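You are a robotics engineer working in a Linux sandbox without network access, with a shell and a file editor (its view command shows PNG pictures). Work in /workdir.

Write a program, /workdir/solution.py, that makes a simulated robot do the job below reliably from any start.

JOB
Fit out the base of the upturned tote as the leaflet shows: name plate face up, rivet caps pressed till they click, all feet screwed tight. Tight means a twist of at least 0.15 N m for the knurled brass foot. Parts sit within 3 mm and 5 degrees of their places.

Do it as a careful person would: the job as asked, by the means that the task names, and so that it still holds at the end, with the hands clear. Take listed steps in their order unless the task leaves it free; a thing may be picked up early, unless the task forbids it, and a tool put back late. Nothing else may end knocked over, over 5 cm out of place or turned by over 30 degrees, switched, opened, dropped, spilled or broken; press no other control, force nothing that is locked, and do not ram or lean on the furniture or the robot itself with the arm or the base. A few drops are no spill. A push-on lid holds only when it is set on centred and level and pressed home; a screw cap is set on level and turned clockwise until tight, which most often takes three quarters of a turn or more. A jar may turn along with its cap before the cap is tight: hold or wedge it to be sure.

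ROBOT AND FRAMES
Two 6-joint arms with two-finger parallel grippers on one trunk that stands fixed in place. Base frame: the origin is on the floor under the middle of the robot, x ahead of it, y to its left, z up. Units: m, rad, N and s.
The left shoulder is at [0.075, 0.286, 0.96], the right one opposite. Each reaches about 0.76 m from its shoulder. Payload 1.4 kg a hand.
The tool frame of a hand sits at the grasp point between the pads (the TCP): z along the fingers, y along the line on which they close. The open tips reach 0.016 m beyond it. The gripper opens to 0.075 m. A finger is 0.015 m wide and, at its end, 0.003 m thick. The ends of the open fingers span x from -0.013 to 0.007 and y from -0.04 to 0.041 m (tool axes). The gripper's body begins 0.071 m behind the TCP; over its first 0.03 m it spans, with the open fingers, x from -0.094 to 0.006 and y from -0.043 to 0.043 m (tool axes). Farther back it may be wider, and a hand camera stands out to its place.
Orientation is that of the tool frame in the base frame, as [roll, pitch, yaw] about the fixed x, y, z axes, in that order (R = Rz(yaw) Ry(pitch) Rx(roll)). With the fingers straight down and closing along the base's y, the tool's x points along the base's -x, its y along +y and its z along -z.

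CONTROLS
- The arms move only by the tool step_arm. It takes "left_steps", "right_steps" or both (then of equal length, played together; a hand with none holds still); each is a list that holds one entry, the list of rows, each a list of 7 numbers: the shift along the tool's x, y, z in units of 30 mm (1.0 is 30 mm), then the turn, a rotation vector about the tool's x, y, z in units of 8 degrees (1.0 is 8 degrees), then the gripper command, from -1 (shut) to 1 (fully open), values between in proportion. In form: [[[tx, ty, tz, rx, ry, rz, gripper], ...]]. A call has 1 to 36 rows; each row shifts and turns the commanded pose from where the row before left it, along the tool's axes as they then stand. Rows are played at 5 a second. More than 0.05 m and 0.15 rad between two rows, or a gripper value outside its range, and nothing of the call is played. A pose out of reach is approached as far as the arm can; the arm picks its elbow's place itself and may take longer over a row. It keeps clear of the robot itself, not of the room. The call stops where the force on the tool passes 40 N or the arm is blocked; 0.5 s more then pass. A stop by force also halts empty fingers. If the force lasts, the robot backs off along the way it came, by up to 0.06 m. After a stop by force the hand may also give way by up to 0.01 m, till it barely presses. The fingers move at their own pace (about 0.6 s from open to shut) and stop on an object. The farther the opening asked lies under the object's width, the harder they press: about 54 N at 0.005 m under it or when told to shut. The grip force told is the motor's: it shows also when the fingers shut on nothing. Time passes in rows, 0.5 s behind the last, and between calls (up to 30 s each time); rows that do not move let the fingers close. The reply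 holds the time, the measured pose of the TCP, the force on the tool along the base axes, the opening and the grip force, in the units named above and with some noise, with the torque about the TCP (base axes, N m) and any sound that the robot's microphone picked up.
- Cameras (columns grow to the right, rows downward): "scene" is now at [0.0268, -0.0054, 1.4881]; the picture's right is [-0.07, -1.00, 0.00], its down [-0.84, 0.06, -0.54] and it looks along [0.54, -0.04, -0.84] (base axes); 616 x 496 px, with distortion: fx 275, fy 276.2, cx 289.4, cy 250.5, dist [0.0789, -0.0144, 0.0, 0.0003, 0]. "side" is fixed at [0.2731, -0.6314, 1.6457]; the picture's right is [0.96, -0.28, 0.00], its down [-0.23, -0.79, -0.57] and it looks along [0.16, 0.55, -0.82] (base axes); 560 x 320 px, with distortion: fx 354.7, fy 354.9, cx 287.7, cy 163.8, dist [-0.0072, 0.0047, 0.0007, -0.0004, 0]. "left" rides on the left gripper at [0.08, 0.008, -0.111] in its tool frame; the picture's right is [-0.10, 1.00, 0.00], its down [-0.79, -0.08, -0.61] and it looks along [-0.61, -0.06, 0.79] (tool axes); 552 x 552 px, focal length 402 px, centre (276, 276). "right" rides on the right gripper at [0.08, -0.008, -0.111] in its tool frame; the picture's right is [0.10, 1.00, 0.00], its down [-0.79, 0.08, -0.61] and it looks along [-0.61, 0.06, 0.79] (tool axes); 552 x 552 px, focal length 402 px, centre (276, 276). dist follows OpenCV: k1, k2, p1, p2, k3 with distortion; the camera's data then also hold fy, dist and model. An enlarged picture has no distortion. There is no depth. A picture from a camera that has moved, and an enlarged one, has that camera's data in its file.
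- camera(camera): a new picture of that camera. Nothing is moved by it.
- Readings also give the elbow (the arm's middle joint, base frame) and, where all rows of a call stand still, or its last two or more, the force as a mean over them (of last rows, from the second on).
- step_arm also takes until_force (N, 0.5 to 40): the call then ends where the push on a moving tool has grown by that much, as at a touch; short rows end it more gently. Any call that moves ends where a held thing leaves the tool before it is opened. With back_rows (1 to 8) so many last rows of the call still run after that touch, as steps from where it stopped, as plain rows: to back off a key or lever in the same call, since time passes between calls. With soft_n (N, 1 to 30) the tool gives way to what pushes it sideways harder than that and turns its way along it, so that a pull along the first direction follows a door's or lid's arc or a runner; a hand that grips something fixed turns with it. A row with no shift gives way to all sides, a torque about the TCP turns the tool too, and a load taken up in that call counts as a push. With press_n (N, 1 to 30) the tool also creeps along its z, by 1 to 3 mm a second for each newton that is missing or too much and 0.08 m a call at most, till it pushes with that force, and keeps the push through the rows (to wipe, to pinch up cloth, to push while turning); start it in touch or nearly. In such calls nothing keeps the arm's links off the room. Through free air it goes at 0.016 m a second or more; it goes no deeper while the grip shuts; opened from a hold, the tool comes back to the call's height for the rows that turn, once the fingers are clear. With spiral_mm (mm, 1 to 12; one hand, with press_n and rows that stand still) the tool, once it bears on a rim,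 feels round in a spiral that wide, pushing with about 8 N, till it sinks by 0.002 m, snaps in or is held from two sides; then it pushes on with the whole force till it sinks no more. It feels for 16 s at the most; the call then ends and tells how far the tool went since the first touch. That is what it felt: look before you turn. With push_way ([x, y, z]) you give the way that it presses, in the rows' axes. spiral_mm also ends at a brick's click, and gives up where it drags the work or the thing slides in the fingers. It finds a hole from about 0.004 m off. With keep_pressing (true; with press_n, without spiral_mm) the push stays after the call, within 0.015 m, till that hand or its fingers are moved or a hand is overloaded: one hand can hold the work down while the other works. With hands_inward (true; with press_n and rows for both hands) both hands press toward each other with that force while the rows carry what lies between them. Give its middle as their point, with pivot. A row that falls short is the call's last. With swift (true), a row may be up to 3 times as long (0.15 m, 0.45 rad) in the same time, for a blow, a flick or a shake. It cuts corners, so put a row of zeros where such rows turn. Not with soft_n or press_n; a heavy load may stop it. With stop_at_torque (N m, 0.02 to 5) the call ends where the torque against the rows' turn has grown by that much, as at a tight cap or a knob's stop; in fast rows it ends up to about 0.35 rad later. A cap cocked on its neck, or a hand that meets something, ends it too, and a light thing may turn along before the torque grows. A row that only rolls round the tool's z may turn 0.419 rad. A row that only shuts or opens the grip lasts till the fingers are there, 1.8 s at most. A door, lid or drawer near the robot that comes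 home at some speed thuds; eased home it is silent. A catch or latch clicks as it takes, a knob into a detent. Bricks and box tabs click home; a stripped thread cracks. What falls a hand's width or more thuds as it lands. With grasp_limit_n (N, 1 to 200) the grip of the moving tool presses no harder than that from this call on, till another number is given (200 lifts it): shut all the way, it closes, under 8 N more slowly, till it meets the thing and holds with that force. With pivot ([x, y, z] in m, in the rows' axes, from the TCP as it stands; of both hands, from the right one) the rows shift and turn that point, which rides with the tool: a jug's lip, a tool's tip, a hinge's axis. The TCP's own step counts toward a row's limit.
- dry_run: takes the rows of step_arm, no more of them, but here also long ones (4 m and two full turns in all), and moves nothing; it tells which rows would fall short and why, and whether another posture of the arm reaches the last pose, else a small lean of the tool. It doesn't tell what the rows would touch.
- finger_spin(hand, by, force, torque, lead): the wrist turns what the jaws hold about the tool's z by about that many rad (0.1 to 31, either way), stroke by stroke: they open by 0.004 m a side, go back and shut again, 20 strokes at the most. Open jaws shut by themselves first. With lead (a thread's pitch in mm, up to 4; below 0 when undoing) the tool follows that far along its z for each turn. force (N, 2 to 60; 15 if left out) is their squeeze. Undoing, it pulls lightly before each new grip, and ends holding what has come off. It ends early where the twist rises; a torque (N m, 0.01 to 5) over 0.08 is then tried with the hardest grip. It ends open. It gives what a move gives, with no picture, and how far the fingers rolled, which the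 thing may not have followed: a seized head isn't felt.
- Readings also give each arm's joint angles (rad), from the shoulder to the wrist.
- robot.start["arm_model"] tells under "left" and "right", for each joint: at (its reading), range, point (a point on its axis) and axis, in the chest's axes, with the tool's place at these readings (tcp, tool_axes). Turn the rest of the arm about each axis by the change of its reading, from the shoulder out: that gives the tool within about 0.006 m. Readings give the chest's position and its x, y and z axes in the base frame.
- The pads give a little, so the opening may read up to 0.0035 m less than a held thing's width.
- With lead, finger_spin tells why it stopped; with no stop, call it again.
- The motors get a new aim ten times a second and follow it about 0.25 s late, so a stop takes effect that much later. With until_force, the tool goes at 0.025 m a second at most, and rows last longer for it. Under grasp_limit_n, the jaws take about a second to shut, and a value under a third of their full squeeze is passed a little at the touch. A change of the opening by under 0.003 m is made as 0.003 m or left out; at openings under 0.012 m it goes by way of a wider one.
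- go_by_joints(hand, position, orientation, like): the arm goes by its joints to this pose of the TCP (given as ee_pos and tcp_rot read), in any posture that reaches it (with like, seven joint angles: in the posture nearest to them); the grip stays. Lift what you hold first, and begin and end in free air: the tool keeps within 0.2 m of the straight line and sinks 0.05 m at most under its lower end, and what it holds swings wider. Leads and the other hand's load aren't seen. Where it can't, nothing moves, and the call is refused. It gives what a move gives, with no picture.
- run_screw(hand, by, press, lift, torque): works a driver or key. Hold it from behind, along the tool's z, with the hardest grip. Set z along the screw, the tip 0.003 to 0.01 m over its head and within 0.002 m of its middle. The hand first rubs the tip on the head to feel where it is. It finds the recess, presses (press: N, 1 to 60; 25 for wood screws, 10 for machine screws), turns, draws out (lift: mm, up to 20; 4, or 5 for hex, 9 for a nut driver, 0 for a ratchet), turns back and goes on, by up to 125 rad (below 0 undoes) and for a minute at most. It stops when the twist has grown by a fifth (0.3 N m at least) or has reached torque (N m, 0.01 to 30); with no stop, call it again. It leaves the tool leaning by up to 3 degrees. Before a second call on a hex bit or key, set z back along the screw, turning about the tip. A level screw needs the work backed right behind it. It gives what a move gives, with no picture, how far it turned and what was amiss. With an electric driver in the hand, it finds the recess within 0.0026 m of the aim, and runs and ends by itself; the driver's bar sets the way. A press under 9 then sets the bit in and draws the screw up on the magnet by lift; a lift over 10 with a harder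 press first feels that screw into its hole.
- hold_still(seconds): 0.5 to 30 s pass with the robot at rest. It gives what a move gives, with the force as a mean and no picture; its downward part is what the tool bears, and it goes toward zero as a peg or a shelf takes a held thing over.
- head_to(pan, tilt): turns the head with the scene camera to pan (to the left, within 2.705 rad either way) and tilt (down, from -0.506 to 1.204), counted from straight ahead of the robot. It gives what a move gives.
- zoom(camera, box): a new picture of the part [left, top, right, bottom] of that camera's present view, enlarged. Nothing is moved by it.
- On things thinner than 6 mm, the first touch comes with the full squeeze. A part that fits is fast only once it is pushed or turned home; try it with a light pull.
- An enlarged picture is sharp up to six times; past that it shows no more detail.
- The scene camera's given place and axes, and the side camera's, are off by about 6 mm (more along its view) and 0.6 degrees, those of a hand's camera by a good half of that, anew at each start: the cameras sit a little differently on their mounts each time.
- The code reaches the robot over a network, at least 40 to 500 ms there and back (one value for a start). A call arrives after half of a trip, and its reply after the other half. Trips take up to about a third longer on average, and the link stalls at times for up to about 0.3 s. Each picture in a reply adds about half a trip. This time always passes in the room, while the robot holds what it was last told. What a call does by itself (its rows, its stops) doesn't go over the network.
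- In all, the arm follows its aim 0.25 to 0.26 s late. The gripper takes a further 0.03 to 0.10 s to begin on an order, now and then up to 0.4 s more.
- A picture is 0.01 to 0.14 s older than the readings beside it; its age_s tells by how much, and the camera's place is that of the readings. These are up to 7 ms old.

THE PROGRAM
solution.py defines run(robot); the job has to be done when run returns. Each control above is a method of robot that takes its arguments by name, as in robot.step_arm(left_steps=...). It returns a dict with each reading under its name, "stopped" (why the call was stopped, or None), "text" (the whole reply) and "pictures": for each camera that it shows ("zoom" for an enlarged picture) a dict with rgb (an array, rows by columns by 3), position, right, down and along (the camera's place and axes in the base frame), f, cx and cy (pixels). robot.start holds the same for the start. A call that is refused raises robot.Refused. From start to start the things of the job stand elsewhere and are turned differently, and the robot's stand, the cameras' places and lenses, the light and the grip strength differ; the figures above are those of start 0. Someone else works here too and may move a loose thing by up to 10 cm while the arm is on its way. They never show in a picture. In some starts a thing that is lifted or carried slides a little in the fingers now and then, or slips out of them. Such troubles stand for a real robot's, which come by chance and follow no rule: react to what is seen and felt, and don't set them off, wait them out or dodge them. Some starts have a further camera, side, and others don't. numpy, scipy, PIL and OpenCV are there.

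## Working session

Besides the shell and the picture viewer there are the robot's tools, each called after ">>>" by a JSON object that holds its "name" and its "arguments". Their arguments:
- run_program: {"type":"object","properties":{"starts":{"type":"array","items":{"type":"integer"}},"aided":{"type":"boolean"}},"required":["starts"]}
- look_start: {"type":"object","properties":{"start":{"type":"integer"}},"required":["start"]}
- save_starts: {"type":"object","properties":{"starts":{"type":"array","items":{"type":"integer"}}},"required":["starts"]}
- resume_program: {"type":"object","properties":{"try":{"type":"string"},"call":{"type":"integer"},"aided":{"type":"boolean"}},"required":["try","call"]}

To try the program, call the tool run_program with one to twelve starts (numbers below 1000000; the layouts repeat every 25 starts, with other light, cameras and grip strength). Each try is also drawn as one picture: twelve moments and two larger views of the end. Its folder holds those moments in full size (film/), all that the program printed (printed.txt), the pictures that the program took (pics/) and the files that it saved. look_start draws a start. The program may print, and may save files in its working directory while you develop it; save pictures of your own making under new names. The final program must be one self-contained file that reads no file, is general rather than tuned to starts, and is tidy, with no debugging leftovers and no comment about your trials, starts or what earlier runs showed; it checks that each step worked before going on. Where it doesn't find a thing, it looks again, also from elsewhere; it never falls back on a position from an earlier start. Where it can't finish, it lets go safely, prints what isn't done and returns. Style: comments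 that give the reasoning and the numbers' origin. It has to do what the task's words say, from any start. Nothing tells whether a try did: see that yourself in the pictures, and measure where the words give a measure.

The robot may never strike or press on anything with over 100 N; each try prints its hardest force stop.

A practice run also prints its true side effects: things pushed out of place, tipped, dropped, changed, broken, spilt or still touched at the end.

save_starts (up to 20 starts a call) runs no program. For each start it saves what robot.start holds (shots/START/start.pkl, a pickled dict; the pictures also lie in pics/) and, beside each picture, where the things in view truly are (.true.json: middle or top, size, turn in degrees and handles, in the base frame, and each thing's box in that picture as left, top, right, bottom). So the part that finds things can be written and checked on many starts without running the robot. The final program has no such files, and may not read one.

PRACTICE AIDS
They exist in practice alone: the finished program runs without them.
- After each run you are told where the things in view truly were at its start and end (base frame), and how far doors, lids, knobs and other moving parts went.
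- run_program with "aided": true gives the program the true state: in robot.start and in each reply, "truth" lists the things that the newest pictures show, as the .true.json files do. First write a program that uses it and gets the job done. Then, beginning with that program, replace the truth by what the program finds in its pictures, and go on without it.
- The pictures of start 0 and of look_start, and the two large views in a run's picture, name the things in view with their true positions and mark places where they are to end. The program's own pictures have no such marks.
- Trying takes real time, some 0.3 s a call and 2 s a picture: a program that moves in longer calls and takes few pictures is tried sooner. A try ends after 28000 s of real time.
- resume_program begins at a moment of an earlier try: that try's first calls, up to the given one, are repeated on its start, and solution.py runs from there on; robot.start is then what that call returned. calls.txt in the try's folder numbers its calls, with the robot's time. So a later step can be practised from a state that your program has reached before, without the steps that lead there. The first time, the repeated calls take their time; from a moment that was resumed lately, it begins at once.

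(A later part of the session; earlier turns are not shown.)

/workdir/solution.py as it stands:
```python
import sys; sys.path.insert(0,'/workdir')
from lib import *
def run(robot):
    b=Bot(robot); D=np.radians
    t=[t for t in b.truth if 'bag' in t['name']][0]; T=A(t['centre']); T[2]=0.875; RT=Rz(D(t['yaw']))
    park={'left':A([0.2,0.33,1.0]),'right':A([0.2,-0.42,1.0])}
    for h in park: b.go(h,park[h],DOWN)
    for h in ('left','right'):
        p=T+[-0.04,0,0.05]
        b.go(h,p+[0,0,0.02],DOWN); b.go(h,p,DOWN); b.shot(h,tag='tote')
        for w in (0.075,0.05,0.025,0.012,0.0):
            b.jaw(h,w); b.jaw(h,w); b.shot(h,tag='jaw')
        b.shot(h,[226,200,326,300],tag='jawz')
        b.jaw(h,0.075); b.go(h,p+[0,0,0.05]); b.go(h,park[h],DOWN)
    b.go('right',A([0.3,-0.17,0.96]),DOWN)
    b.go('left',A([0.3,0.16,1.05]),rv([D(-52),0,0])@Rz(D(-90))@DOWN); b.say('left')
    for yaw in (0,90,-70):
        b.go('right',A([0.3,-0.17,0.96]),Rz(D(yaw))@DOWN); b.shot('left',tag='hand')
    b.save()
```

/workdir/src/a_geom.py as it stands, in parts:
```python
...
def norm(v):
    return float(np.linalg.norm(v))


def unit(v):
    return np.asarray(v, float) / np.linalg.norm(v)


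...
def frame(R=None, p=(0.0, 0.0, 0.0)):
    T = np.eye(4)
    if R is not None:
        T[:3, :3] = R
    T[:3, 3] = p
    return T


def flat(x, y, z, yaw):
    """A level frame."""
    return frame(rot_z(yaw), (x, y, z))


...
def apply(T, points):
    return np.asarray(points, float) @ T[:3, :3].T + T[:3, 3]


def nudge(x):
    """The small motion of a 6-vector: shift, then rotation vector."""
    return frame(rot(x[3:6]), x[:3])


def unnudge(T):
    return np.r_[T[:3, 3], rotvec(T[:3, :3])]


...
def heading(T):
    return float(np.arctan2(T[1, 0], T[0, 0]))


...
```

View /workdir/tmp/a.png

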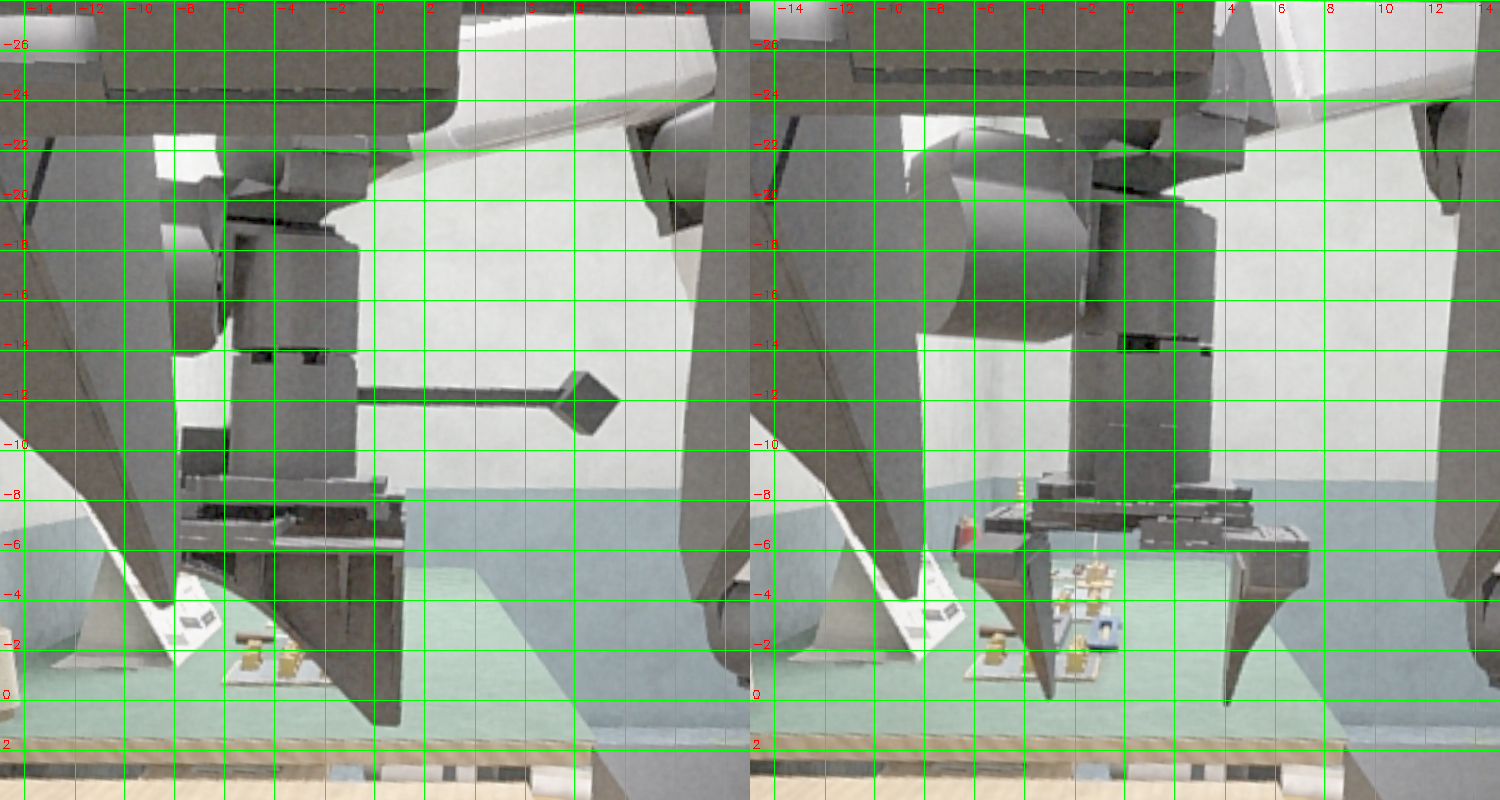

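```bash
cd /workdir; cat > src/b_dims.py <<'E'


# ---------------------------------------------------------------------------------------------------------------
# Sizes of the bench, the kit and the hand (m), measured in enlarged pictures. Where things stand is always looked up.
# ---------------------------------------------------------------------------------------------------------------
TABLE_Z = 0.740
BOARD_Z = 0.749
REST_Z = 0.757                      # top of the slats on which the plate and the runners wait
TOTE_Z = 0.8745                     # leather face of the tote; the tote's frame lies in its middle, x along its length
BOARD_HALF = vec(0.370, 0.150)
TOTE_HALF = vec(0.120, 0.060)
PLINTH_HALF = vec(0.135, 0.078)     # the wooden plate under the tote
STITCH_HALF = vec(0.1142, 0.0545)   # the white seam round the leather face
STUDS = [vec(x, y, 0.0) for x in (0.086, -0.086) for y in (0.037, -0.037)]
POSTS = [vec(x, 0.0, 0.0) for x in (0.031, -0.031)]
STUD_HEIGHT, POST_HEIGHT = 0.0125, 0.0085

JAW_OPEN = 0.075
TIP_Z = 0.016                       # the fingers end this far beyond the TCP
TIP_CORNER = vec(0.005, 0.0016, TIP_Z)  # corner of a fingertip nearest to the camera; y counts from the pad's face
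DOWN = np.diag([-1.0, 1.0, -1.0])   # fingers down, camera on the robot's side
E
cat > src/c_view.py <<'E'


# ---------------------------------------------------------------------------------------------------------------
# Pictures
# ---------------------------------------------------------------------------------------------------------------
class View:
    """One picture, its camera, and colour maps that shadows hardly change.

    blue   = log(B/R): about -0.9 on leather, -0.55 on wood, 0 on grey things, +0.35 on the board.
    yellow = log(G/R) - 0.42 blue: near 0 on all of those and 0.1 to 0.25 on brass.
    """

    def __init__(self, picture):
        self.rgb = np.asarray(picture["rgb"])
        axes = np.array([picture["right"], picture["down"], picture["along"]], float).T
        self.told = frame(Rotation.from_matrix(axes).as_matrix(), picture["position"])
        self.T = self.told              # replaced by the calibrated pose where there is one
        self.f = float(picture["f"])
        self.focal = vec(self.f, picture.get("fy", self.f))
        self.centre = vec(picture["cx"], picture["cy"]) - 0.5
        self.dist = np.array(picture.get("dist", np.zeros(5)), float)
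        smooth = np.log(cv2.GaussianBlur(self.rgb.astype(np.float32) + 4, (0, 0), 0.7))
        self.light = smooth.mean(2)
        self.blue = smooth[..., 2] - smooth[..., 0]
        self.yellow = smooth[..., 1] - smooth[..., 0] - 0.42 * self.blue

    def pixels(self, X):
        """Pixels of points in the camera's frame."""
        n = X[..., :2] / np.maximum(X[..., 2:], 1e-3)
        if self.dist.any():
            k1, k2, _, _, k3 = self.dist
            r2 = np.minimum((n ** 2).sum(-1, keepdims=True), 3.0)
            n = n * (1 + r2 * (k1 + r2 * (k2 + r2 * k3)))
        return n * self.focal + self.centre

    def project(self, points):
        return self.pixels(apply(inv(self.T), points))

    def rays(self, uv):
        """Directions through pixels, in the camera's frame, scaled to z = 1."""
        n = (np.asarray(uv, float) - self.centre) / self.focal
        if self.dist.any():
            n = cv2.undistortPoints(n.reshape(-1, 1, 2), np.eye(3), self.dist).reshape(n.shape)
        return np.concatenate([n, np.ones_like(n[..., :1])], -1)

    def on_level(self, uv, z):
        """Where the rays through pixels meet the height z."""
        d = self.rays(uv) @ self.T[:3, :3].T
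        return self.T[:3, 3] + d * (z - self.T[2, 3]) / np.minimum(d[..., 2:], -1e-3)

    def sample(self, image, uv):
        """Values of a map at a grid of pixels; NaN outside the picture."""
        uv = uv.astype(np.float32)
        return cv2.remap(image, uv[..., 0], uv[..., 1], cv2.INTER_LINEAR,
                         borderMode=cv2.BORDER_CONSTANT, borderValue=(np.nan,) * 4)


# Middle, direction, outward normal and half length of each side of the seam.
SEAM_SIDES = ([(vec(0, s * STITCH_HALF[1], 0), vec(1, 0, 0), vec(0, s, 0), STITCH_HALF[0]) for s in (1, -1)]
              + [(vec(s * STITCH_HALF[0], 0, 0), vec(0, 1, 0), vec(s, 0, 0), STITCH_HALF[1]) for s in (1, -1)])


def seam_marks(view, C, reach, slant):
    """Points on the tote's seam as rows (side, x/z, y/z). C is the tote's supposed pose in the camera.

    The strip round each side is laid flat and searched, within reach (m) and slant (rad), for a pale ridge that has
    leather on both flanks. That rules out the leaflet's print and the second seam on the tote's wall.
    """
    marks = []
    step = 0.0002 if reach < 0.006 else 0.0005
    for side, (middle, along, out, half) in enumerate(SEAM_SIDES):
        t = np.arange(-half + 0.004, half - 0.004, 0.001)
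        d = np.arange(-1, 1, step / (reach + half * slant + 0.005)) * (reach + half * slant + 0.005)
        uv = view.pixels(apply(C, middle + t[:, None, None] * along + d[None, :, None] * out))
        blue = cv2.blur(view.sample(view.blue, uv), (1, 5))
        near, far = round(0.0024 / step), round(0.0036 / step)
        flanks = np.array([np.roll(blue, k, 1) for k in (near, -near, far, -far)])
        with np.errstate(invalid="ignore"):
            ok = (flanks.max(0) < -0.5) & (np.ptp(flanks, axis=0) < 0.17) & (np.abs(view.sample(view.yellow, uv)) < 0.13)
        ok[:, :far] = ok[:, -far:] = False
        ridge = np.where(ok, np.clip(blue - flanks.max(0) - 0.03, 0, 0.25), 0).astype(np.float32)
        best = (1.2, None, None)        # about 10 mm of clear seam
        for s in np.arange(-slant, slant + 1e-9, step / half):
            shear = np.float32([[1, s * 0.001 / step, s * t[0] / step], [0, 1, 0]])
            score = cv2.warpAffine(ridge, shear, ridge.shape[::-1], flags=cv2.INTER_LINEAR | cv2.WARP_INVERSE_MAP)
            score = score.sum(0) * (np.abs(d) <= reach)
            if score.max() > best[0]:
                best = (score.max(), s, d[score.argmax()])
        if best[1] is None:
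            continue
        off = np.abs(d[None] - best[2] - best[1] * t[:, None])
        whole = (ok | (off > 0.0006)).all(1, keepdims=True)
        level = np.take_along_axis(flanks[:2].mean(0), off.argmin(1)[:, None], 1)
        weight = np.nan_to_num(np.where(whole & (off < 0.0016), np.clip(blue - level - 0.03, 0, None), 0))
        for i in range(0, len(t), 6):
            w = weight[i:i + 6]
            if (w.max(1) > 0.04).sum() >= 4:
                X = apply(C, middle + (along * (w.sum(1) @ t[i:i + 6]) + out * (w.sum(0) @ d)) / w.sum())
                marks.append((side, X[0] / X[2], X[1] / X[2]))
    return np.array(marks).reshape(-1, 3)


def seam_errors(marks, C, f):
    """Pixel distances of the marks from the seam of a tote at C."""
    lines = np.array([np.cross(apply(C, middle), C[:3, :3] @ along) for middle, along, _, _ in SEAM_SIDES])
    lines = (lines / np.linalg.norm(lines[:, :2], axis=1)[:, None])[marks[:, 0].astype(int)]
    return ((lines[:, :2] * marks[:, 1:]).sum(1) + lines[:, 2]) * f


def fit_seam(view, C, rough):
    """The tote's pose in the camera and the information matrix of that pose, or None. C is the guess."""
    stages = [(0.030, 0.2)] * rough + [(0.008, 0.05), (0.002, 0.01)]
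    doubt = vec(0.012, 0.012, 0.012, 0.06, 0.06, 0.06) if rough else vec(0.004, 0.004, 0.002, 0.005, 0.005, 0.02)
    x = np.zeros(6)
    for reach, slant in stages:
        marks = seam_marks(view, C @ nudge(x), reach, slant)
        if len(marks) < 8:
            return None
        x = least_squares(lambda x: np.r_[seam_errors(marks, C @ nudge(x), view.f) / 0.2, x / doubt], x,
                          x_scale=doubt, loss="soft_l1", f_scale=2, max_nfev=30).x
    C = C @ nudge(x)
    marks = marks[np.abs(seam_errors(marks, C, view.f)) < 0.6]
    seen = np.bincount(marks[:, 0].astype(int), minlength=4) >= 3
    marks = marks[seen[marks[:, 0].astype(int)]]
    if seen.sum() < 2:
        return None
    errors = seam_errors(marks, C, view.f)
    J = np.array([seam_errors(marks, nudge(d * 1e-6) @ C, view.f) - errors for d in np.eye(6)]).T / 1e-6
    return C, J.T @ J / 0.2 ** 2, seen


def fingertips(view, M, width):
    """Rays to the corners of both fingertips, or None unless both stand out against leather. M: tool in the camera."""
    rays = []
    for side in (-1, 1):
        u, v = view.pixels(apply(M, TIP_CORNER * (1, side, 1) + (0, side * width / 2, 0))).round().astype(int)
        patch = view.rgb[v - 24:v + 32, u - 28:u + 28, 0].astype(np.float32)
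        patch = cv2.resize(cv2.GaussianBlur(patch, (0, 0), 0.5), None, fx=8, fy=8, interpolation=cv2.INTER_CUBIC)
        grey = cv2.resize(view.blue[v - 24:v + 32, u - 28:u + 28], None, fx=8, fy=8) > -0.35
        dark = patch < 1.35 * np.percentile(patch[grey], 25) + 5 if grey.any() else grey
        _, labels = cv2.connectedComponents(cv2.morphologyEx((grey & dark).astype(np.uint8), cv2.MORPH_OPEN, np.ones((9, 9))))
        if not labels[-1].any():
            return None
        rows, columns = np.nonzero(labels == np.bincount(labels[-1][labels[-1] > 0]).argmax())
        top, middle = rows.min(), int(columns[rows < rows.min() + 16].mean())
        if top < 56 or not 56 < middle < patch.shape[1] - 56 or grey[top - 56:top - 20, middle - 56:middle + 56].any():
            return None
        # The edge lies halfway between the brightness of the finger and that of the leather just beyond it.
        window = patch[top - 32:top + 48, middle - 48:middle + 48]
        rows, columns = np.nonzero(window < (np.median(window[:8]) + np.percentile(window, 5)) / 2)
        tip = vec(middle - 48 + columns[rows < rows.min() + 16].mean() + 0.5, top - 32 + rows.min()) / 8 - 0.5
        rays.append(view.rays(tip + (u - 28, v - 24)))
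    return np.array(rays)
E
cat > src/d_arm.py <<'E'


# ---------------------------------------------------------------------------------------------------------------
# Arms: kinematics, and calibration against the tote
# ---------------------------------------------------------------------------------------------------------------
JOINTS = [0, 1, 3, 4, 5, 6]         # the third of the seven readings is a dummy


def adjoint(T):
    """Carries a small motion (shift, turn) from the frame of T into the frame that T is given in."""
    R, p = T[:3, :3], T[:3, 3]
    return np.block([[R, np.cross(p, R.T).T], [np.zeros((3, 3)), R]])


class Arm:
    """One arm. "Read" poses and angles are those of the motors; "true" ones have the calibrated error added.

    The error has 16 terms: six joint offsets, the sag per N m of the three pitch joints, the play of the first joint,
    and six for how the camera sits on the hand.
    """
    PRIOR = np.r_[np.zeros(6), rad([0.03, 0.2, 0.3, -0.12]), np.zeros(6)]
    SPREAD = np.r_[rad([1.0, 1.0, 2.5, 2.5, 2.5, 3.0]), rad([0.08, 0.3, 0.4, 0.04]), 0.004, 0.004, 0.008, rad([0.3] * 3)]

    def __init__(self, start, hand):
        model = start["arm_model"][hand]
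        chest = frame(np.array(start["chest axes"], float).T, start["chest position"])
        self.hand = hand
        self.at = np.array(model["at"])[JOINTS]
        self.limits = np.array(model["range"])[JOINTS].T
        self.limits[0, 2] = 0.2         # a nearly straight elbow moves wildly for small steps of the hand
        self.points = apply(chest, np.array(model["point"])[JOINTS])
        self.axes = np.array([unit(chest[:3, :3] @ a) for a in np.array(model["axis"])[JOINTS]])
        self.tool_at = chest @ frame(Rotation.from_matrix(np.array(model["tool_axes"]).T).as_matrix(), model["tcp"])
        self.base = self.points[0]
        self.error = self.PRIOR.copy()
        self.way = 0.0                  # the way the first joint last turned, which takes up its play
        self.q = None
        self.note(start)
        self.aim = self.read            # where the hand would rest if nothing held it
        self.jaw = self.width if start[hand + "_grasp_force"] < 5 else 0.0
        self.mount = None

    def note(self, reply):
        q = np.array(reply[self.hand + "_joint angles"])[JOINTS]
        if self.q is not None:
            self.way = float(np.clip(self.way + (q[0] - self.q[0]) / abs(self.PRIOR[9]), -1, 1))
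        self.q = q
        self.read = frame(Rotation.from_euler("xyz", reply[self.hand + "_tcp_rot"]).as_matrix(), reply[self.hand + "_ee_pos"])
        self.width = reply[self.hand + "_width"]
        self.squeeze = reply[self.hand + "_grasp_force"]
        self.force = np.array(reply.get(self.hand + "_mean force", reply[self.hand + "_wrist_force"]), float)
        self.torque = np.array(reply[self.hand + "_torque"], float)

    def chain(self, q):
        """The tool's pose, and a point and the axis of each joint."""
        R, p = np.eye(3), np.zeros(3)
        points, axes = np.empty((6, 3)), np.empty((6, 3))
        for i in range(6):
            points[i], axes[i] = R @ self.points[i] + p, R @ self.axes[i]
            R = R @ rot(self.axes[i] * (q[i] - self.at[i]))
            p = points[i] - R @ self.points[i]
        return frame(R, p) @ self.tool_at, points, axes

    def error_map(self, q, way):
        """The matrix that turns the first ten error terms into errors of the joint angles."""
        tool, points, axes = self.chain(q)
        masses = [(1.2, (points[1] + points[2]) / 2), (1.0, (points[2] + points[3]) / 2),
                  (1.5, apply(tool, (-0.044, 0, -0.14)))]      # rough; the sag terms take up the scale
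        B = np.eye(6, 10)
        for j in (1, 2, 3):
            moment = sum(m * (c - points[j]) for m, c in masses[j - 1:]) * 9.81
            B[j, 5 + j] = moment[0] * axes[j, 1] - moment[1] * axes[j, 0]
        B[0, 9] = way
        return B

    def true_angles(self, q, way=0.0):
        return q + self.error_map(q, way) @ self.error[:10]

    def true_pose(self, q, way=0.0):
        return self.chain(self.true_angles(q, way))[0]

    @property
    def correction(self):
        """Takes read poses near the present one to true poses."""
        return self.true_pose(self.q, self.way) @ inv(self.chain(self.q)[0])

    @property
    def tool(self):
        return self.correction @ self.read

    @property
    def camera_in_tool(self):
        return self.mount @ nudge(self.error[10:])

    def solve(self, T, seed=None, margin=0.04):
        """Read joint angles that put the tool truly at T, or None if they lie within margin of a joint's end."""
        if seed is None:
            azimuth = np.arctan2(*(T[:3, 3] - 0.2 * T[:3, 2] - self.base)[1::-1])
            seed = vec(azimuth * self.axes[0, 2], 0.6, 1.4, 1.0, np.pi / 2, 0.0)
            tool, _, axes = self.chain(seed)
            own_x = tool[:3, :3].T @ T[:3, 0]
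            seed[5] = np.clip(np.arctan2(own_x[1], own_x[0]) * (axes[5] @ tool[:3, 2]), -2, 2)
        q = np.array(seed, float)
        low, high = self.limits[0] + margin, self.limits[1] - margin
        last = np.inf
        for i in range(30):
            if i < 8:
                offset = self.true_angles(q) - q
            tool, points, axes = self.chain(q + offset)
            miss = np.r_[T[:3, 3] - tool[:3, 3], 0.3 * cv2.Rodrigues(T[:3, :3] @ tool[:3, :3].T)[0].ravel()]
            if norm(miss) < 3e-5:
                return q
            if i > 4 and norm(miss) > 0.93 * last:
                return None
            last = norm(miss)
            J = np.vstack([np.cross(axes, tool[:3, 3] - points).T, 0.3 * axes.T])
            step = np.linalg.solve(J.T @ J + 1e-6 * np.eye(6), J.T @ miss)
            q = np.clip(q + step * min(1.0, 0.5 / np.abs(step).max()), low, high)
        return None


class Calibration:
    """Fits both arms' errors, the scene camera's error and the tote's place to all views of the seam and the fingers.

    The tote is level and its height known, so each view gives the camera's whole pose against it. A view is trusted to
    0.4 mm and 0.1 degrees at best, which is what the error terms leave unexplained.
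    """
    SCENE_SPREAD = np.r_[0.005, 0.005, 0.012, rad([0.5] * 3)]
    UNEXPLAINED = np.diag(np.r_[[0.0004] * 3, rad([0.1] * 3)] ** 2)

    def __init__(self, arms):
        self.arms = arms
        self.scene = np.zeros(6)
        self.places = []                # (x, y, yaw) of the tote: a new entry each time it has been moved
        self.guesses = []
        self.views = []
        self.tips = []

    @property
    def tote(self):
        x, y, yaw = self.places[-1]
        return flat(x, y, TOTE_Z, yaw)

    def new_place(self, T):
        self.places.append(vec(T[0, 3], T[1, 3], heading(T)))
        self.guesses.append(self.places[-1].copy())

    def add_view(self, view, C, information):
        weight = np.linalg.cholesky(np.linalg.inv(np.linalg.inv(information + np.eye(6)) + self.UNEXPLAINED)).T
        self.views.append((view.stance, view.told, len(self.places) - 1, inv(C), weight))

    def camera(self, stance, told):
        """The true pose of a camera, from where it is told to be and its arm's stance (None for the scene camera)."""
        if stance is None:
            return told @ nudge(self.scene)
        arm, B, q, read_back = stance
        return arm.chain(q + B @ arm.error[:10])[0] @ read_back @ told @ nudge(arm.error[10:])

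    def update(self, rounds=3):
        column = {hand: 16 * i for i, hand in enumerate(HANDS)}
        prior = np.concatenate([Arm.PRIOR, Arm.PRIOR, np.zeros(6)] + self.guesses)
        spread = np.concatenate([Arm.SPREAD, Arm.SPREAD, self.SCENE_SPREAD] + [vec(0.02, 0.02, 0.1)] * len(self.places))
        z = np.concatenate([self.arms[hand].error for hand in HANDS] + [self.scene] + self.places)
        for _ in range(rounds):
            rows, misses = [np.diag(1 / spread)], [(z - prior) / spread]
            for stance, told, place, C_back, weight in self.views:
                back = inv(self.camera(stance, told))
                into_camera = adjoint(back)
                x, y, yaw = self.places[place]
                J = np.zeros((6, len(z)))
                J[:, 38 + 3 * place:41 + 3 * place] = into_camera @ np.array(
                    [[1, 0, 0, 0, 0, 0], [0, 1, 0, 0, 0, 0], [y, -x, 0, 0, 0, 1]], float).T
                if stance is None:
                    J[:, 32:38] = -np.eye(6)
                else:
                    arm, B, q, _ = stance
                    _, points, axes = arm.chain(q + B @ arm.error[:10])
                    k = column[arm.hand]
                    J[:, k:k + 10] = -into_camera @ np.vstack([np.cross(points, axes).T, axes.T]) @ B
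                    J[:, k + 10:k + 16] = -np.eye(6)
                miss = weight @ unnudge(back @ flat(x, y, TOTE_Z, yaw) @ C_back)
                trust = 1 / np.sqrt(1 + miss @ miss / 25)       # a view that fits badly counts for little
                rows.append(trust * weight @ J)
                misses.append(trust * miss)
            for arm, width, rays in self.tips:
                for side, ray in zip((-1, 1), rays):
                    X = apply(inv(arm.camera_in_tool), TIP_CORNER * (1, side, 1) + (0, side * width / 2, 0))
                    across = np.c_[np.eye(2), -ray[:2]] / 0.00015
                    J = np.zeros((2, len(z)))
                    J[:, column[arm.hand] + 10:column[arm.hand] + 16] = across @ np.c_[-np.eye(3), np.cross(X, np.eye(3)).T]
                    trust = 1 / np.sqrt(1 + norm(across @ X) ** 2 / 25)
                    rows.append(trust * J)
                    misses.append(trust * across @ X)
            z -= np.linalg.lstsq(np.vstack(rows), np.concatenate(misses), rcond=None)[0]
            for hand in HANDS:
                self.arms[hand].error = z[column[hand]:column[hand] + 16].copy()
            self.scene = z[32:38].copy()
            self.places = list(z[38:].reshape(-1, 3).copy())
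E
cat > tools/build.py <<'E'
import glob,sys
src=''.join(open(f).read() for f in sorted(glob.glob('/workdir/src/*.py')))
open('/workdir/tmp/core.py','w').write(src)
if len(sys.argv)>1:
    src+='\n\n'+''.join(open(f).read() for f in sys.argv[1:])
open('/workdir/solution.py','w').write(src)
E
python3 tools/build.py; cat > tmp/cal2.py <<'E'
import sys,pickle,time; sys.path.insert(0,'/workdir/tmp'); sys.path.insert(0,'/workdir/tools')
from core import *
np.set_printoptions(precision=2,suppress=True,linewidth=200)
for run in ['10','6','7']:
    st=pickle.load(open(f'shots/{run}/start.pkl','rb'))
    arms={h:Arm(st,h) for h in HANDS}; cal=Calibration(arms)
    L=pickle.load(open(f'runs/006_start{run}/log.pkl','rb'))
    t=[t for l in L for t in (l['truth'] or []) if 'bag' in t['name']][0]; T=flat(*t['centre'][:2],TOTE_Z,rad(t['yaw'])); cal.new_place(T)
    n=0; t0=time.time(); pred=[]
    for l in L:
        if l['tag'] not in('cal','small','tote'): continue
        v=View(l['pic']); v.stance=None
        if l['cam']!='scene':
            a=arms[l['cam']]; a.note(l['state'])
            if a.mount is None: a.mount=inv(a.read)@v.told
            v.stance=(a,a.error_map(a.q,a.way),a.q,inv(a.chain(a.q)[0]))
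            r=fingertips(v,inv(a.camera_in_tool),a.width)
            if r is not None: cal.tips.append((a,a.width,r))
        v.T=cal.camera(v.stance,v.told); C0=inv(v.T)@cal.tote
        r=fit_seam(v,C0,sum(1 for w in cal.views if w[0] and v.stance and w[0][0] is v.stance[0])<4)
        if r is None: n+=1; continue
        if r[2].sum()>=3: e=unnudge(r[0]@inv(C0)); pred.append(norm(e[:3]+np.cross(e[3:],[0,0,.137]))*1000)
        cal.add_view(v,*r[:2]); cal.update()
    print(run,'fail',n,'tips',[sum(1 for t in cal.tips if t[0].hand==h) for h in HANDS],'time',time.time()-t0,'place',cal.places[-1]*[1000,1000,57.3],t['centre'],t['yaw']); print(np.array(pred).round(1))
    for h in HANDS:
        a=arms[h]; print(h,np.degrees(a.error[:10]),a.error[10:13]*1000,np.degrees(a.error[13:]))
        E=[]
        for aa,w,rays in cal.tips:
            if aa is a: E.append(np.concatenate([(lambda X:X[:2]-r[:2]*X[2])(apply(inv(a.camera_in_tool),TIP_CORNER*(1,s,1)+(0,s*w/2,0))) for s,r in zip((-1,1),rays)])*1000)
        if E: print('   tips',np.median(E,0),np.std(E,0),np.abs(E).max())
    print('scene',cal.scene[:3]*1000,np.degrees(cal.scene[3:]))
E
OMP_NUM_THREADS=1 python3 tmp/cal2.py
```

```text
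10 fail 0 tips [10, 17] time 9.25863528251648 place [400.34 -73.75 -90.7 ] [0.395, -0.07, 0.818] -90.0
[15.5 11.3  1.8  3.4  0.8  0.8  0.5  1.4  1.2  1.9  1.3  3.7  1.   3.2  2.5  2.8  2.8  1.8  0.7  2.3  1.   0.8  3.3  1.5  0.7  0.9  0.5  0.6  1.7  1.6  1.1  1.8  4.1  2.5  2.5  3.8  3.4  3.1  4.
  2.4 18.3  3.2  6.3  1.1  1.2  1.6  1.6  1.8  1.1  1.2  1.3  3.4  2.2  1.9  2.3  3.2  2.8  2.1  2.3  1.8  1.5  2.   1.3  2.6  0.5  1.7  0.4  0.5  0.3  0.8  0.3  0.7  0.9  0.3  1.6  1.7  1.4  0.7
  0.6  1. ]
left [ 0.58 -0.7  -2.61 -0.9   1.16  1.23  0.07  0.45  0.29 -0.09] [  1.7    0.49 -11.72] [-0.21  0.11 -0.5 ]
   tips [ 0.16 -0.04 -0.34  0.19] [0.08 0.03 0.03 0.03] 0.42495008140853996
right [-0.14 -0.29 -8.62  1.13  1.93  1.03  0.1   1.43  0.21 -0.04] [-2.51 -2.77  8.48] [-0.27 -0.48  0.28]
   tips [ 0.2   0.09 -0.18  0.  ] [0.06 0.02 0.04 0.02] 0.32145066041762427
scene [  0.55   0.27 -11.24] [-0.22  0.7   0.61]
6 fail 0 tips [3, 18] time 8.883325099945068 place [417.44 -54.7  -92.91] [0.422, -0.066, 0.818] -95.0
[ 7.4  6.6  3.5  2.3  1.7  1.6  1.   0.7  1.2  0.3  1.9  0.8  1.3  2.1  0.8  2.6  2.3  1.7  2.2  2.6  1.   0.9  1.7  2.7  1.   1.   0.6  0.7  1.   0.3  1.4  3.4  1.2  2.3  0.8  0.9  0.7  0.2  0.5
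  0.9 17.4  2.8  4.7  4.   1.8  0.6  0.2  0.7  0.8  0.4  1.9  1.1  0.5  0.8  0.3  3.3  0.6  0.3  0.8  0.4  1.1  0.8  0.8  1.5  1.   3.6  1.4  2.1  2.   1.3  1.1  1.   0.6  0.8  0.7  0.2  0.9  0.6
  1.1  0.5  1.3]
left [-2.09  0.12 -1.4   4.54  0.17 -1.56  0.01  0.34 -0.13 -0.1 ] [ 0.9  -1.61  3.23] [-0.14 -0.35 -0.18]
   tips [ 1.13  0.18 -0.56  0.28] [0.02 0.02 0.01 0.02] 1.1469392669753928
right [ 2.07  0.43 -5.57  1.35  1.65 -1.92  0.03  0.83  0.23 -0.09] [ 0.71 -3.7   4.08] [-0.06  0.15  0.09]
   tips [ 0.11  0.01 -0.15  0.03] [0.05 0.04 0.49 0.18] 2.291597620670764
scene [ 6.1  12.47 -3.74] [ 0.33 -0.75 -1.31]
7 fail 0 tips [14, 10] time 9.25636887550354 place [ 431.98  -66.35 -169.31] [0.431, -0.071, 0.818] -169.0
[ 4.6 11.1  4.8  1.3  1.9  1.8  2.7  2.2  1.5  2.   0.9  1.   0.8  1.3  2.4  0.6  2.4  1.8  1.   1.2  2.   1.   1.4  0.7  1.4  1.4  1.1  2.7  2.1  2.3  2.5  1.3  1.3  1.8  3.   1.6  2.3  1.4  0.9
  0.6  0.3  0.4  0.7 18.2  2.7  2.9  2.1  1.5  0.6  1.1  0.6  1.6  3.5  2.   5.4  4.   1.   2.4  1.9  2.   2.5  1.7  1.3  2.7  5.6  3.3  0.9  1.8  0.7  0.7  1.4  0.6  1.3  1.8  1.4  0.6  4.2  4.4
  4.   4.   3.6]
left [-0.34 -1.08 -0.47  0.23  0.99 -2.56  0.06  0.2   0.73 -0.07] [ 4.36 -0.26 -1.99] [-0.07  0.16  0.59]
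   tips [ 0.21  0.   -0.22  0.08] [0.06 0.02 0.03 0.04] 0.36550577978566867
right [-0.42  0.19 -4.27  1.21 -0.2   4.45  0.01  0.73  0.23 -0.07] [-1.85 -1.01 -8.31] [-0.13 -0.19 -0.21]
   tips [ 0.32  0.02 -0.38  0.03] [0.39 0.53 0.02 0.03] 1.774751793923779
scene [-6.64  3.    0.08] [-0.04 -0.29  0.3 ]
```

```bash
cd /workdir; cat >> tmp/cal2.py <<'E'
    cal.update(10)
    pickle.dump((arms,cal),open(f'tmp/cal_{run}.pkl','wb'))
E
OMP_NUM_THREADS=1 python3 tmp/cal2.py >/dev/null; cat > tmp/cal3.py <<'E'
import sys,pickle,time; sys.path.insert(0,'/workdir/tmp'); sys.path.insert(0,'/workdir/tools')
from core import *
np.set_printoptions(precision=2,suppress=True,linewidth=200)
arms,cal=pickle.load(open('tmp/cal_10.pkl','rb'))
for st,told,pl,Cb,W in cal.views[:46]:
    e=unnudge(inv(cal.camera(st,told))@cal.tote@Cb)
    if st: print((e[:3]+np.cross(e[3:],[0,0,.137]))*1000,np.degrees(e[3:]),round(norm(W@e),1),st[2],st[1][[1,2,3,0],[6,7,8,9]])
E
python3 tmp/cal3.py | awk 'NR%2==0'
```

```text
[-1.9  -0.41 -0.8 ] [ 0.13 -0.05 -0.12] 5.0 [ 0.48  0.02  1.79  1.08  1.39 -0.64] [ 5.47  5.32  0.37 -1.  ]
[-0.06 -3.2  -1.76] [ 0.16 -0.04 -0.25] 7.9 [1.36 0.2  1.62 1.24 2.11 1.51] [6.62 5.07 0.12 1.  ]
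[ 0.38 -1.41  0.42] [-0.3   0.11  0.09] 3.1 [ 0.72 -0.94  2.38  1.12  1.71  0.31] [-1.05  5.42  0.81 -1.  ]
[ 2.03  0.24 -1.43] [ 0.24 -0.13 -0.15] 5.0 [0.62 0.7  1.02 1.42 1.41 1.17] [10.12  4.93 -0.   -1.  ]
[ 1.37  1.17 -0.98] [ 0.22 -0.23 -0.02] 3.5 [0.63 0.69 1.04 1.42 1.41 1.18] [10.05  4.93 -0.01  1.  ]
[ 0.48 -1.85 -0.85] [ 0.21 -0.    0.05] 4.5 [0.7  0.21 1.66 1.15 1.71 1.26] [6.84 5.13 0.18 1.  ]
[ 2.55 -0.36 -1.51] [-0.08 -0.07  0.13] 7.2 [0.56 0.64 1.03 1.46 1.3  1.8 ] [9.72 4.92 0.02 1.  ]
[-2.04  0.67 -1.01] [ 0.16 -0.1  -0.14] 5.9 [ 0.52  0.4   1.42  1.16  1.39 -0.67] [ 8.3   5.18  0.23 -1.  ]
[-1.43 -0.88 -0.23] [-0.08  0.02  0.  ] 3.7 [ 0.39 -0.02  1.97  0.9   1.44 -0.07] [ 5.2   5.34  0.43 -1.  ]
[-1.78 -0.79 -0.15] [-0.09 -0.03 -0.  ] 4.2 [ 0.38 -0.03  1.98  0.9   1.43 -0.08] [5.12 5.33 0.43 1.  ]
[-0.75 -0.75 -0.33] [-0.04  0.08 -0.06] 2.7 [ 0.38 -0.03  1.98  0.89  1.43 -0.08] [ 5.09  5.34  0.43 -1.  ]
[-1.7   1.02 -0.19] [ 0.17 -0.14 -0.07] 5.0 [ 0.68  0.69  1.08  1.45  1.57 -0.42] [ 9.92  4.83 -0.11 -1.  ]
[-0.25 -0.05 -0.12] [-0.04 -0.02  0.16] 1.7 [ 0.94 -0.34  2.31  0.67  1.9   0.27] [2.94 5.58 0.7  1.  ]
[-1.51 -0.94 -0.08] [0.17 0.21 0.21] 4.4 [ 0.71  0.49  1.33  1.43  1.84 -0.7 ] [ 8.58  4.79 -0.16  1.  ]
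[ 0.36 -0.43 -0.35] [ 0.05 -0.08 -0.03] 1.6 [0.75 0.51 1.25 1.35 1.62 0.78] [8.92 4.99 0.05 0.52]
[-0.21  0.25 -0.69] [ 0.15 -0.12  0.02] 1.5 [0.76 0.5  1.26 1.35 1.62 0.79] [8.87 4.99 0.05 1.  ]
[ 1.57 -1.05 -1.43] [ 0.03 -0.02 -0.12] 5.5 [0.48 0.68 1.12 1.36 1.23 1.5 ] [ 9.95  4.93 -0.02 -1.  ]
[ 0.74 -0.99 -0.7 ] [ 0.31 -0.18  0.01] 4.1 [0.9  0.43 1.27 1.42 1.8  0.72] [8.31 4.95 0.03 1.  ]
[ 0.6  -1.78 -1.08] [ 0.16 -0.06  0.  ] 4.9 [1.03 0.1  1.82 1.01 1.98 0.86] [6.02 5.23 0.31 1.  ]
[-1.49 -1.79 -1.41] [0.19 0.09 0.1 ] 6.2 [ 0.17  0.28  1.52  1.29  1.25 -1.23] [ 7.23  5.02  0.07 -1.  ]
[-1.5  -1.81 -1.36] [0.22 0.1  0.14] 6.2 [ 0.17  0.26  1.54  1.3   1.25 -1.23] [ 7.09  5.02  0.07 -1.  ]
[-1.28 -1.65 -1.39] [0.2  0.15 0.07] 6.0 [ 0.17  0.26  1.54  1.29  1.25 -1.24] [ 7.1   5.02  0.07 -1.  ]
```

```bash
cd /workdir; cat > tmp/cal3.py <<'E'
import sys,pickle,time; sys.path.insert(0,'/workdir/tmp'); sys.path.insert(0,'/workdir/tools')
from core import *
np.set_printoptions(precision=2,suppress=True,linewidth=200)
for run in ['10','6','7']:
    arms,cal=pickle.load(open(f'tmp/cal_{run}.pkl','rb')); tips=cal.tips; cal.tips=[]; cal.update(15)
    print(run,cal.places[-1]*[1000,1000,57.3],'scene',cal.scene[:3]*1000,np.degrees(cal.scene[3:]))
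    for h in HANDS:
        a=arms[h]; E=[]
        for st,told,pl,Cb,W in cal.views:
            if st and st[0] is a: E.append(norm(W@unnudge(inv(cal.camera(st,told))@cal.tote@Cb)))
        X=[]
        for aa,w,rays in tips:
            if aa is not a: continue
            M=a.camera_in_tool; rows=[];rhs=[]
            for s,r in zip((-1,1),rays):
                r=unit(M[:3,:3]@r); P=np.eye(3)-np.outer(r,r); rows.append(P); rhs.append(P@(M[:3,3]-[0,s*(w/2+0.0016),0]))
            X.append(np.linalg.lstsq(np.vstack(rows),np.concatenate(rhs))[0])
        print(h,np.degrees(a.error[:10]),a.error[10:13]*1000,np.degrees(a.error[13:]),'res',np.percentile(E,[50,90,100]),'tip',np.median(X,0)*1000)
E
python3 tmp/cal3.py
```

```text
10 [398.02 -75.96 -90.94] scene [  1.13   2.07 -12.1 ] [-0.22  0.79  0.82]
left [ 1.03 -0.06 -1.7  -1.18  1.16  1.87  0.04  0.28  0.05 -0.11] [  3.23   1.58 -14.81] [-0.18 -0.11 -0.18] res [1.93 2.88 4.87] tip [ 6.6   1.29 12.06]
right [-0.27 -0.21 -2.39  0.04  1.96  1.63  0.06  0.47  0.09 -0.11] [-3.7  -1.12  2.89] [-0.13 -0.19 -0.09] res [1.63 3.05 4.12] tip [ 7.78 -0.85 10.14]
6 [414.5  -58.27 -93.24] scene [ 7.78 14.58 -4.87] [ 0.33 -0.6  -1.02]
left [-1.52  0.21 -1.41  4.62  0.16 -1.4   0.01  0.31 -0.11 -0.1 ] [ 0.51 -1.96  3.1 ] [-0.09 -0.27 -0.2 ] res [1.97 2.77 7.51] tip [ 7.25 -0.25 13.72]
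right [ 1.93 -0.13 -1.22  0.27  1.67 -1.75  0.05  0.3   0.22 -0.12] [ 1.48 -1.79 -0.62] [-0.03  0.13  0.07] res [1.39 2.16 4.03] tip [ 6.77  0.54 10.77]
7 [ 429.14  -68.14 -169.36] scene [-5.23  5.58 -0.94] [-0.04 -0.27  0.34]
left [ 0.13 -0.09  2.56 -0.24  1.02 -2.61  0.01 -0.33  0.37 -0.11] [ 2.9   1.27 -7.34] [-0.06  0.52  0.34] res [1.98 3.92 5.96] tip [ 7.54 -0.28 10.24]
right [-0.4  -0.21 -2.    0.6  -0.15  4.33  0.03  0.47  0.22 -0.11] [ -0.9   -0.16 -11.81] [-0.16 -0.29 -0.12] res [1.5  3.63 5.93] tip [ 7.2   0.54 11.48]
```

```bash
cd /workdir; cat > tmp/cal3.py <<'E'
import sys,pickle,time; sys.path.insert(0,'/workdir/tmp'); sys.path.insert(0,'/workdir/tools')
import core
from core import *
np.set_printoptions(precision=2,suppress=True,linewidth=200)
for tx,tz in [(7.2,10),(7.2,13),(7.2,16),(6.5,16),(8,16)]:
  core.TIP_CORNER[:]=tx/1000,0.0016,tz/1000; out=[]
  for run in ['10','6','7']:
    arms,cal=pickle.load(open(f'tmp/cal_{run}.pkl','rb')); cal.tips=cal.tips[::3]; cal.update(12)
    E=np.array([norm(W@unnudge(inv(cal.camera(st,told))@cal.tote@Cb)) for st,told,pl,Cb,W in cal.views])
    out.append((float(round((25*np.log1p(E**2/25)).sum())),cal.places[-1]*[1000,1000,57.3],np.array([arms[h].error[12]*1000 for h in HANDS])))
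  print(tx,tz,out)
E
python3 tmp/cal3.py
```

```text
7.2 10 [(388.0, array([397.46, -74.62, -90.83]), array([-16.06,   2.84])), (376.0, array([414.48, -58.5 , -93.22]), array([ 1.62, -1.08])), (442.0, array([ 429.31,  -68.52, -169.34]), array([ -7.48, -12.66]))]
7.2 13 [(411.0, array([398.24, -74.5 , -90.75]), array([-14.2 ,   4.85])), (354.0, array([415.07, -58.35, -93.15]), array([2.83, 0.79])), (480.0, array([ 429.48,  -68.2 , -169.3 ]), array([ -5.63, -11.02]))]
7.2 16 [(585.0, array([398.85, -74.37, -90.66]), array([-12.35,   6.86])), (440.0, array([415.62, -58.29, -93.07]), array([4.19, 2.68])), (636.0, array([ 429.47,  -67.92, -169.27]), array([-3.87, -9.47]))]
6.5 16 [(555.0, array([399.16, -74.34, -90.69]), array([-12.52,   6.79])), (430.0, array([415.89, -57.53, -93.06]), array([3.79, 2.74])), (602.0, array([ 429.73,  -67.8 , -169.29]), array([-4.1 , -9.66]))]
8 16 [(645.0, array([398.43, -74.49, -90.64]), array([-12.22,   6.84])), (468.0, array([415.22, -59.1 , -93.08]), array([4.55, 2.55])), (676.0, array([ 429.01,  -68.1 , -169.24]), array([-3.79, -9.38]))]
```

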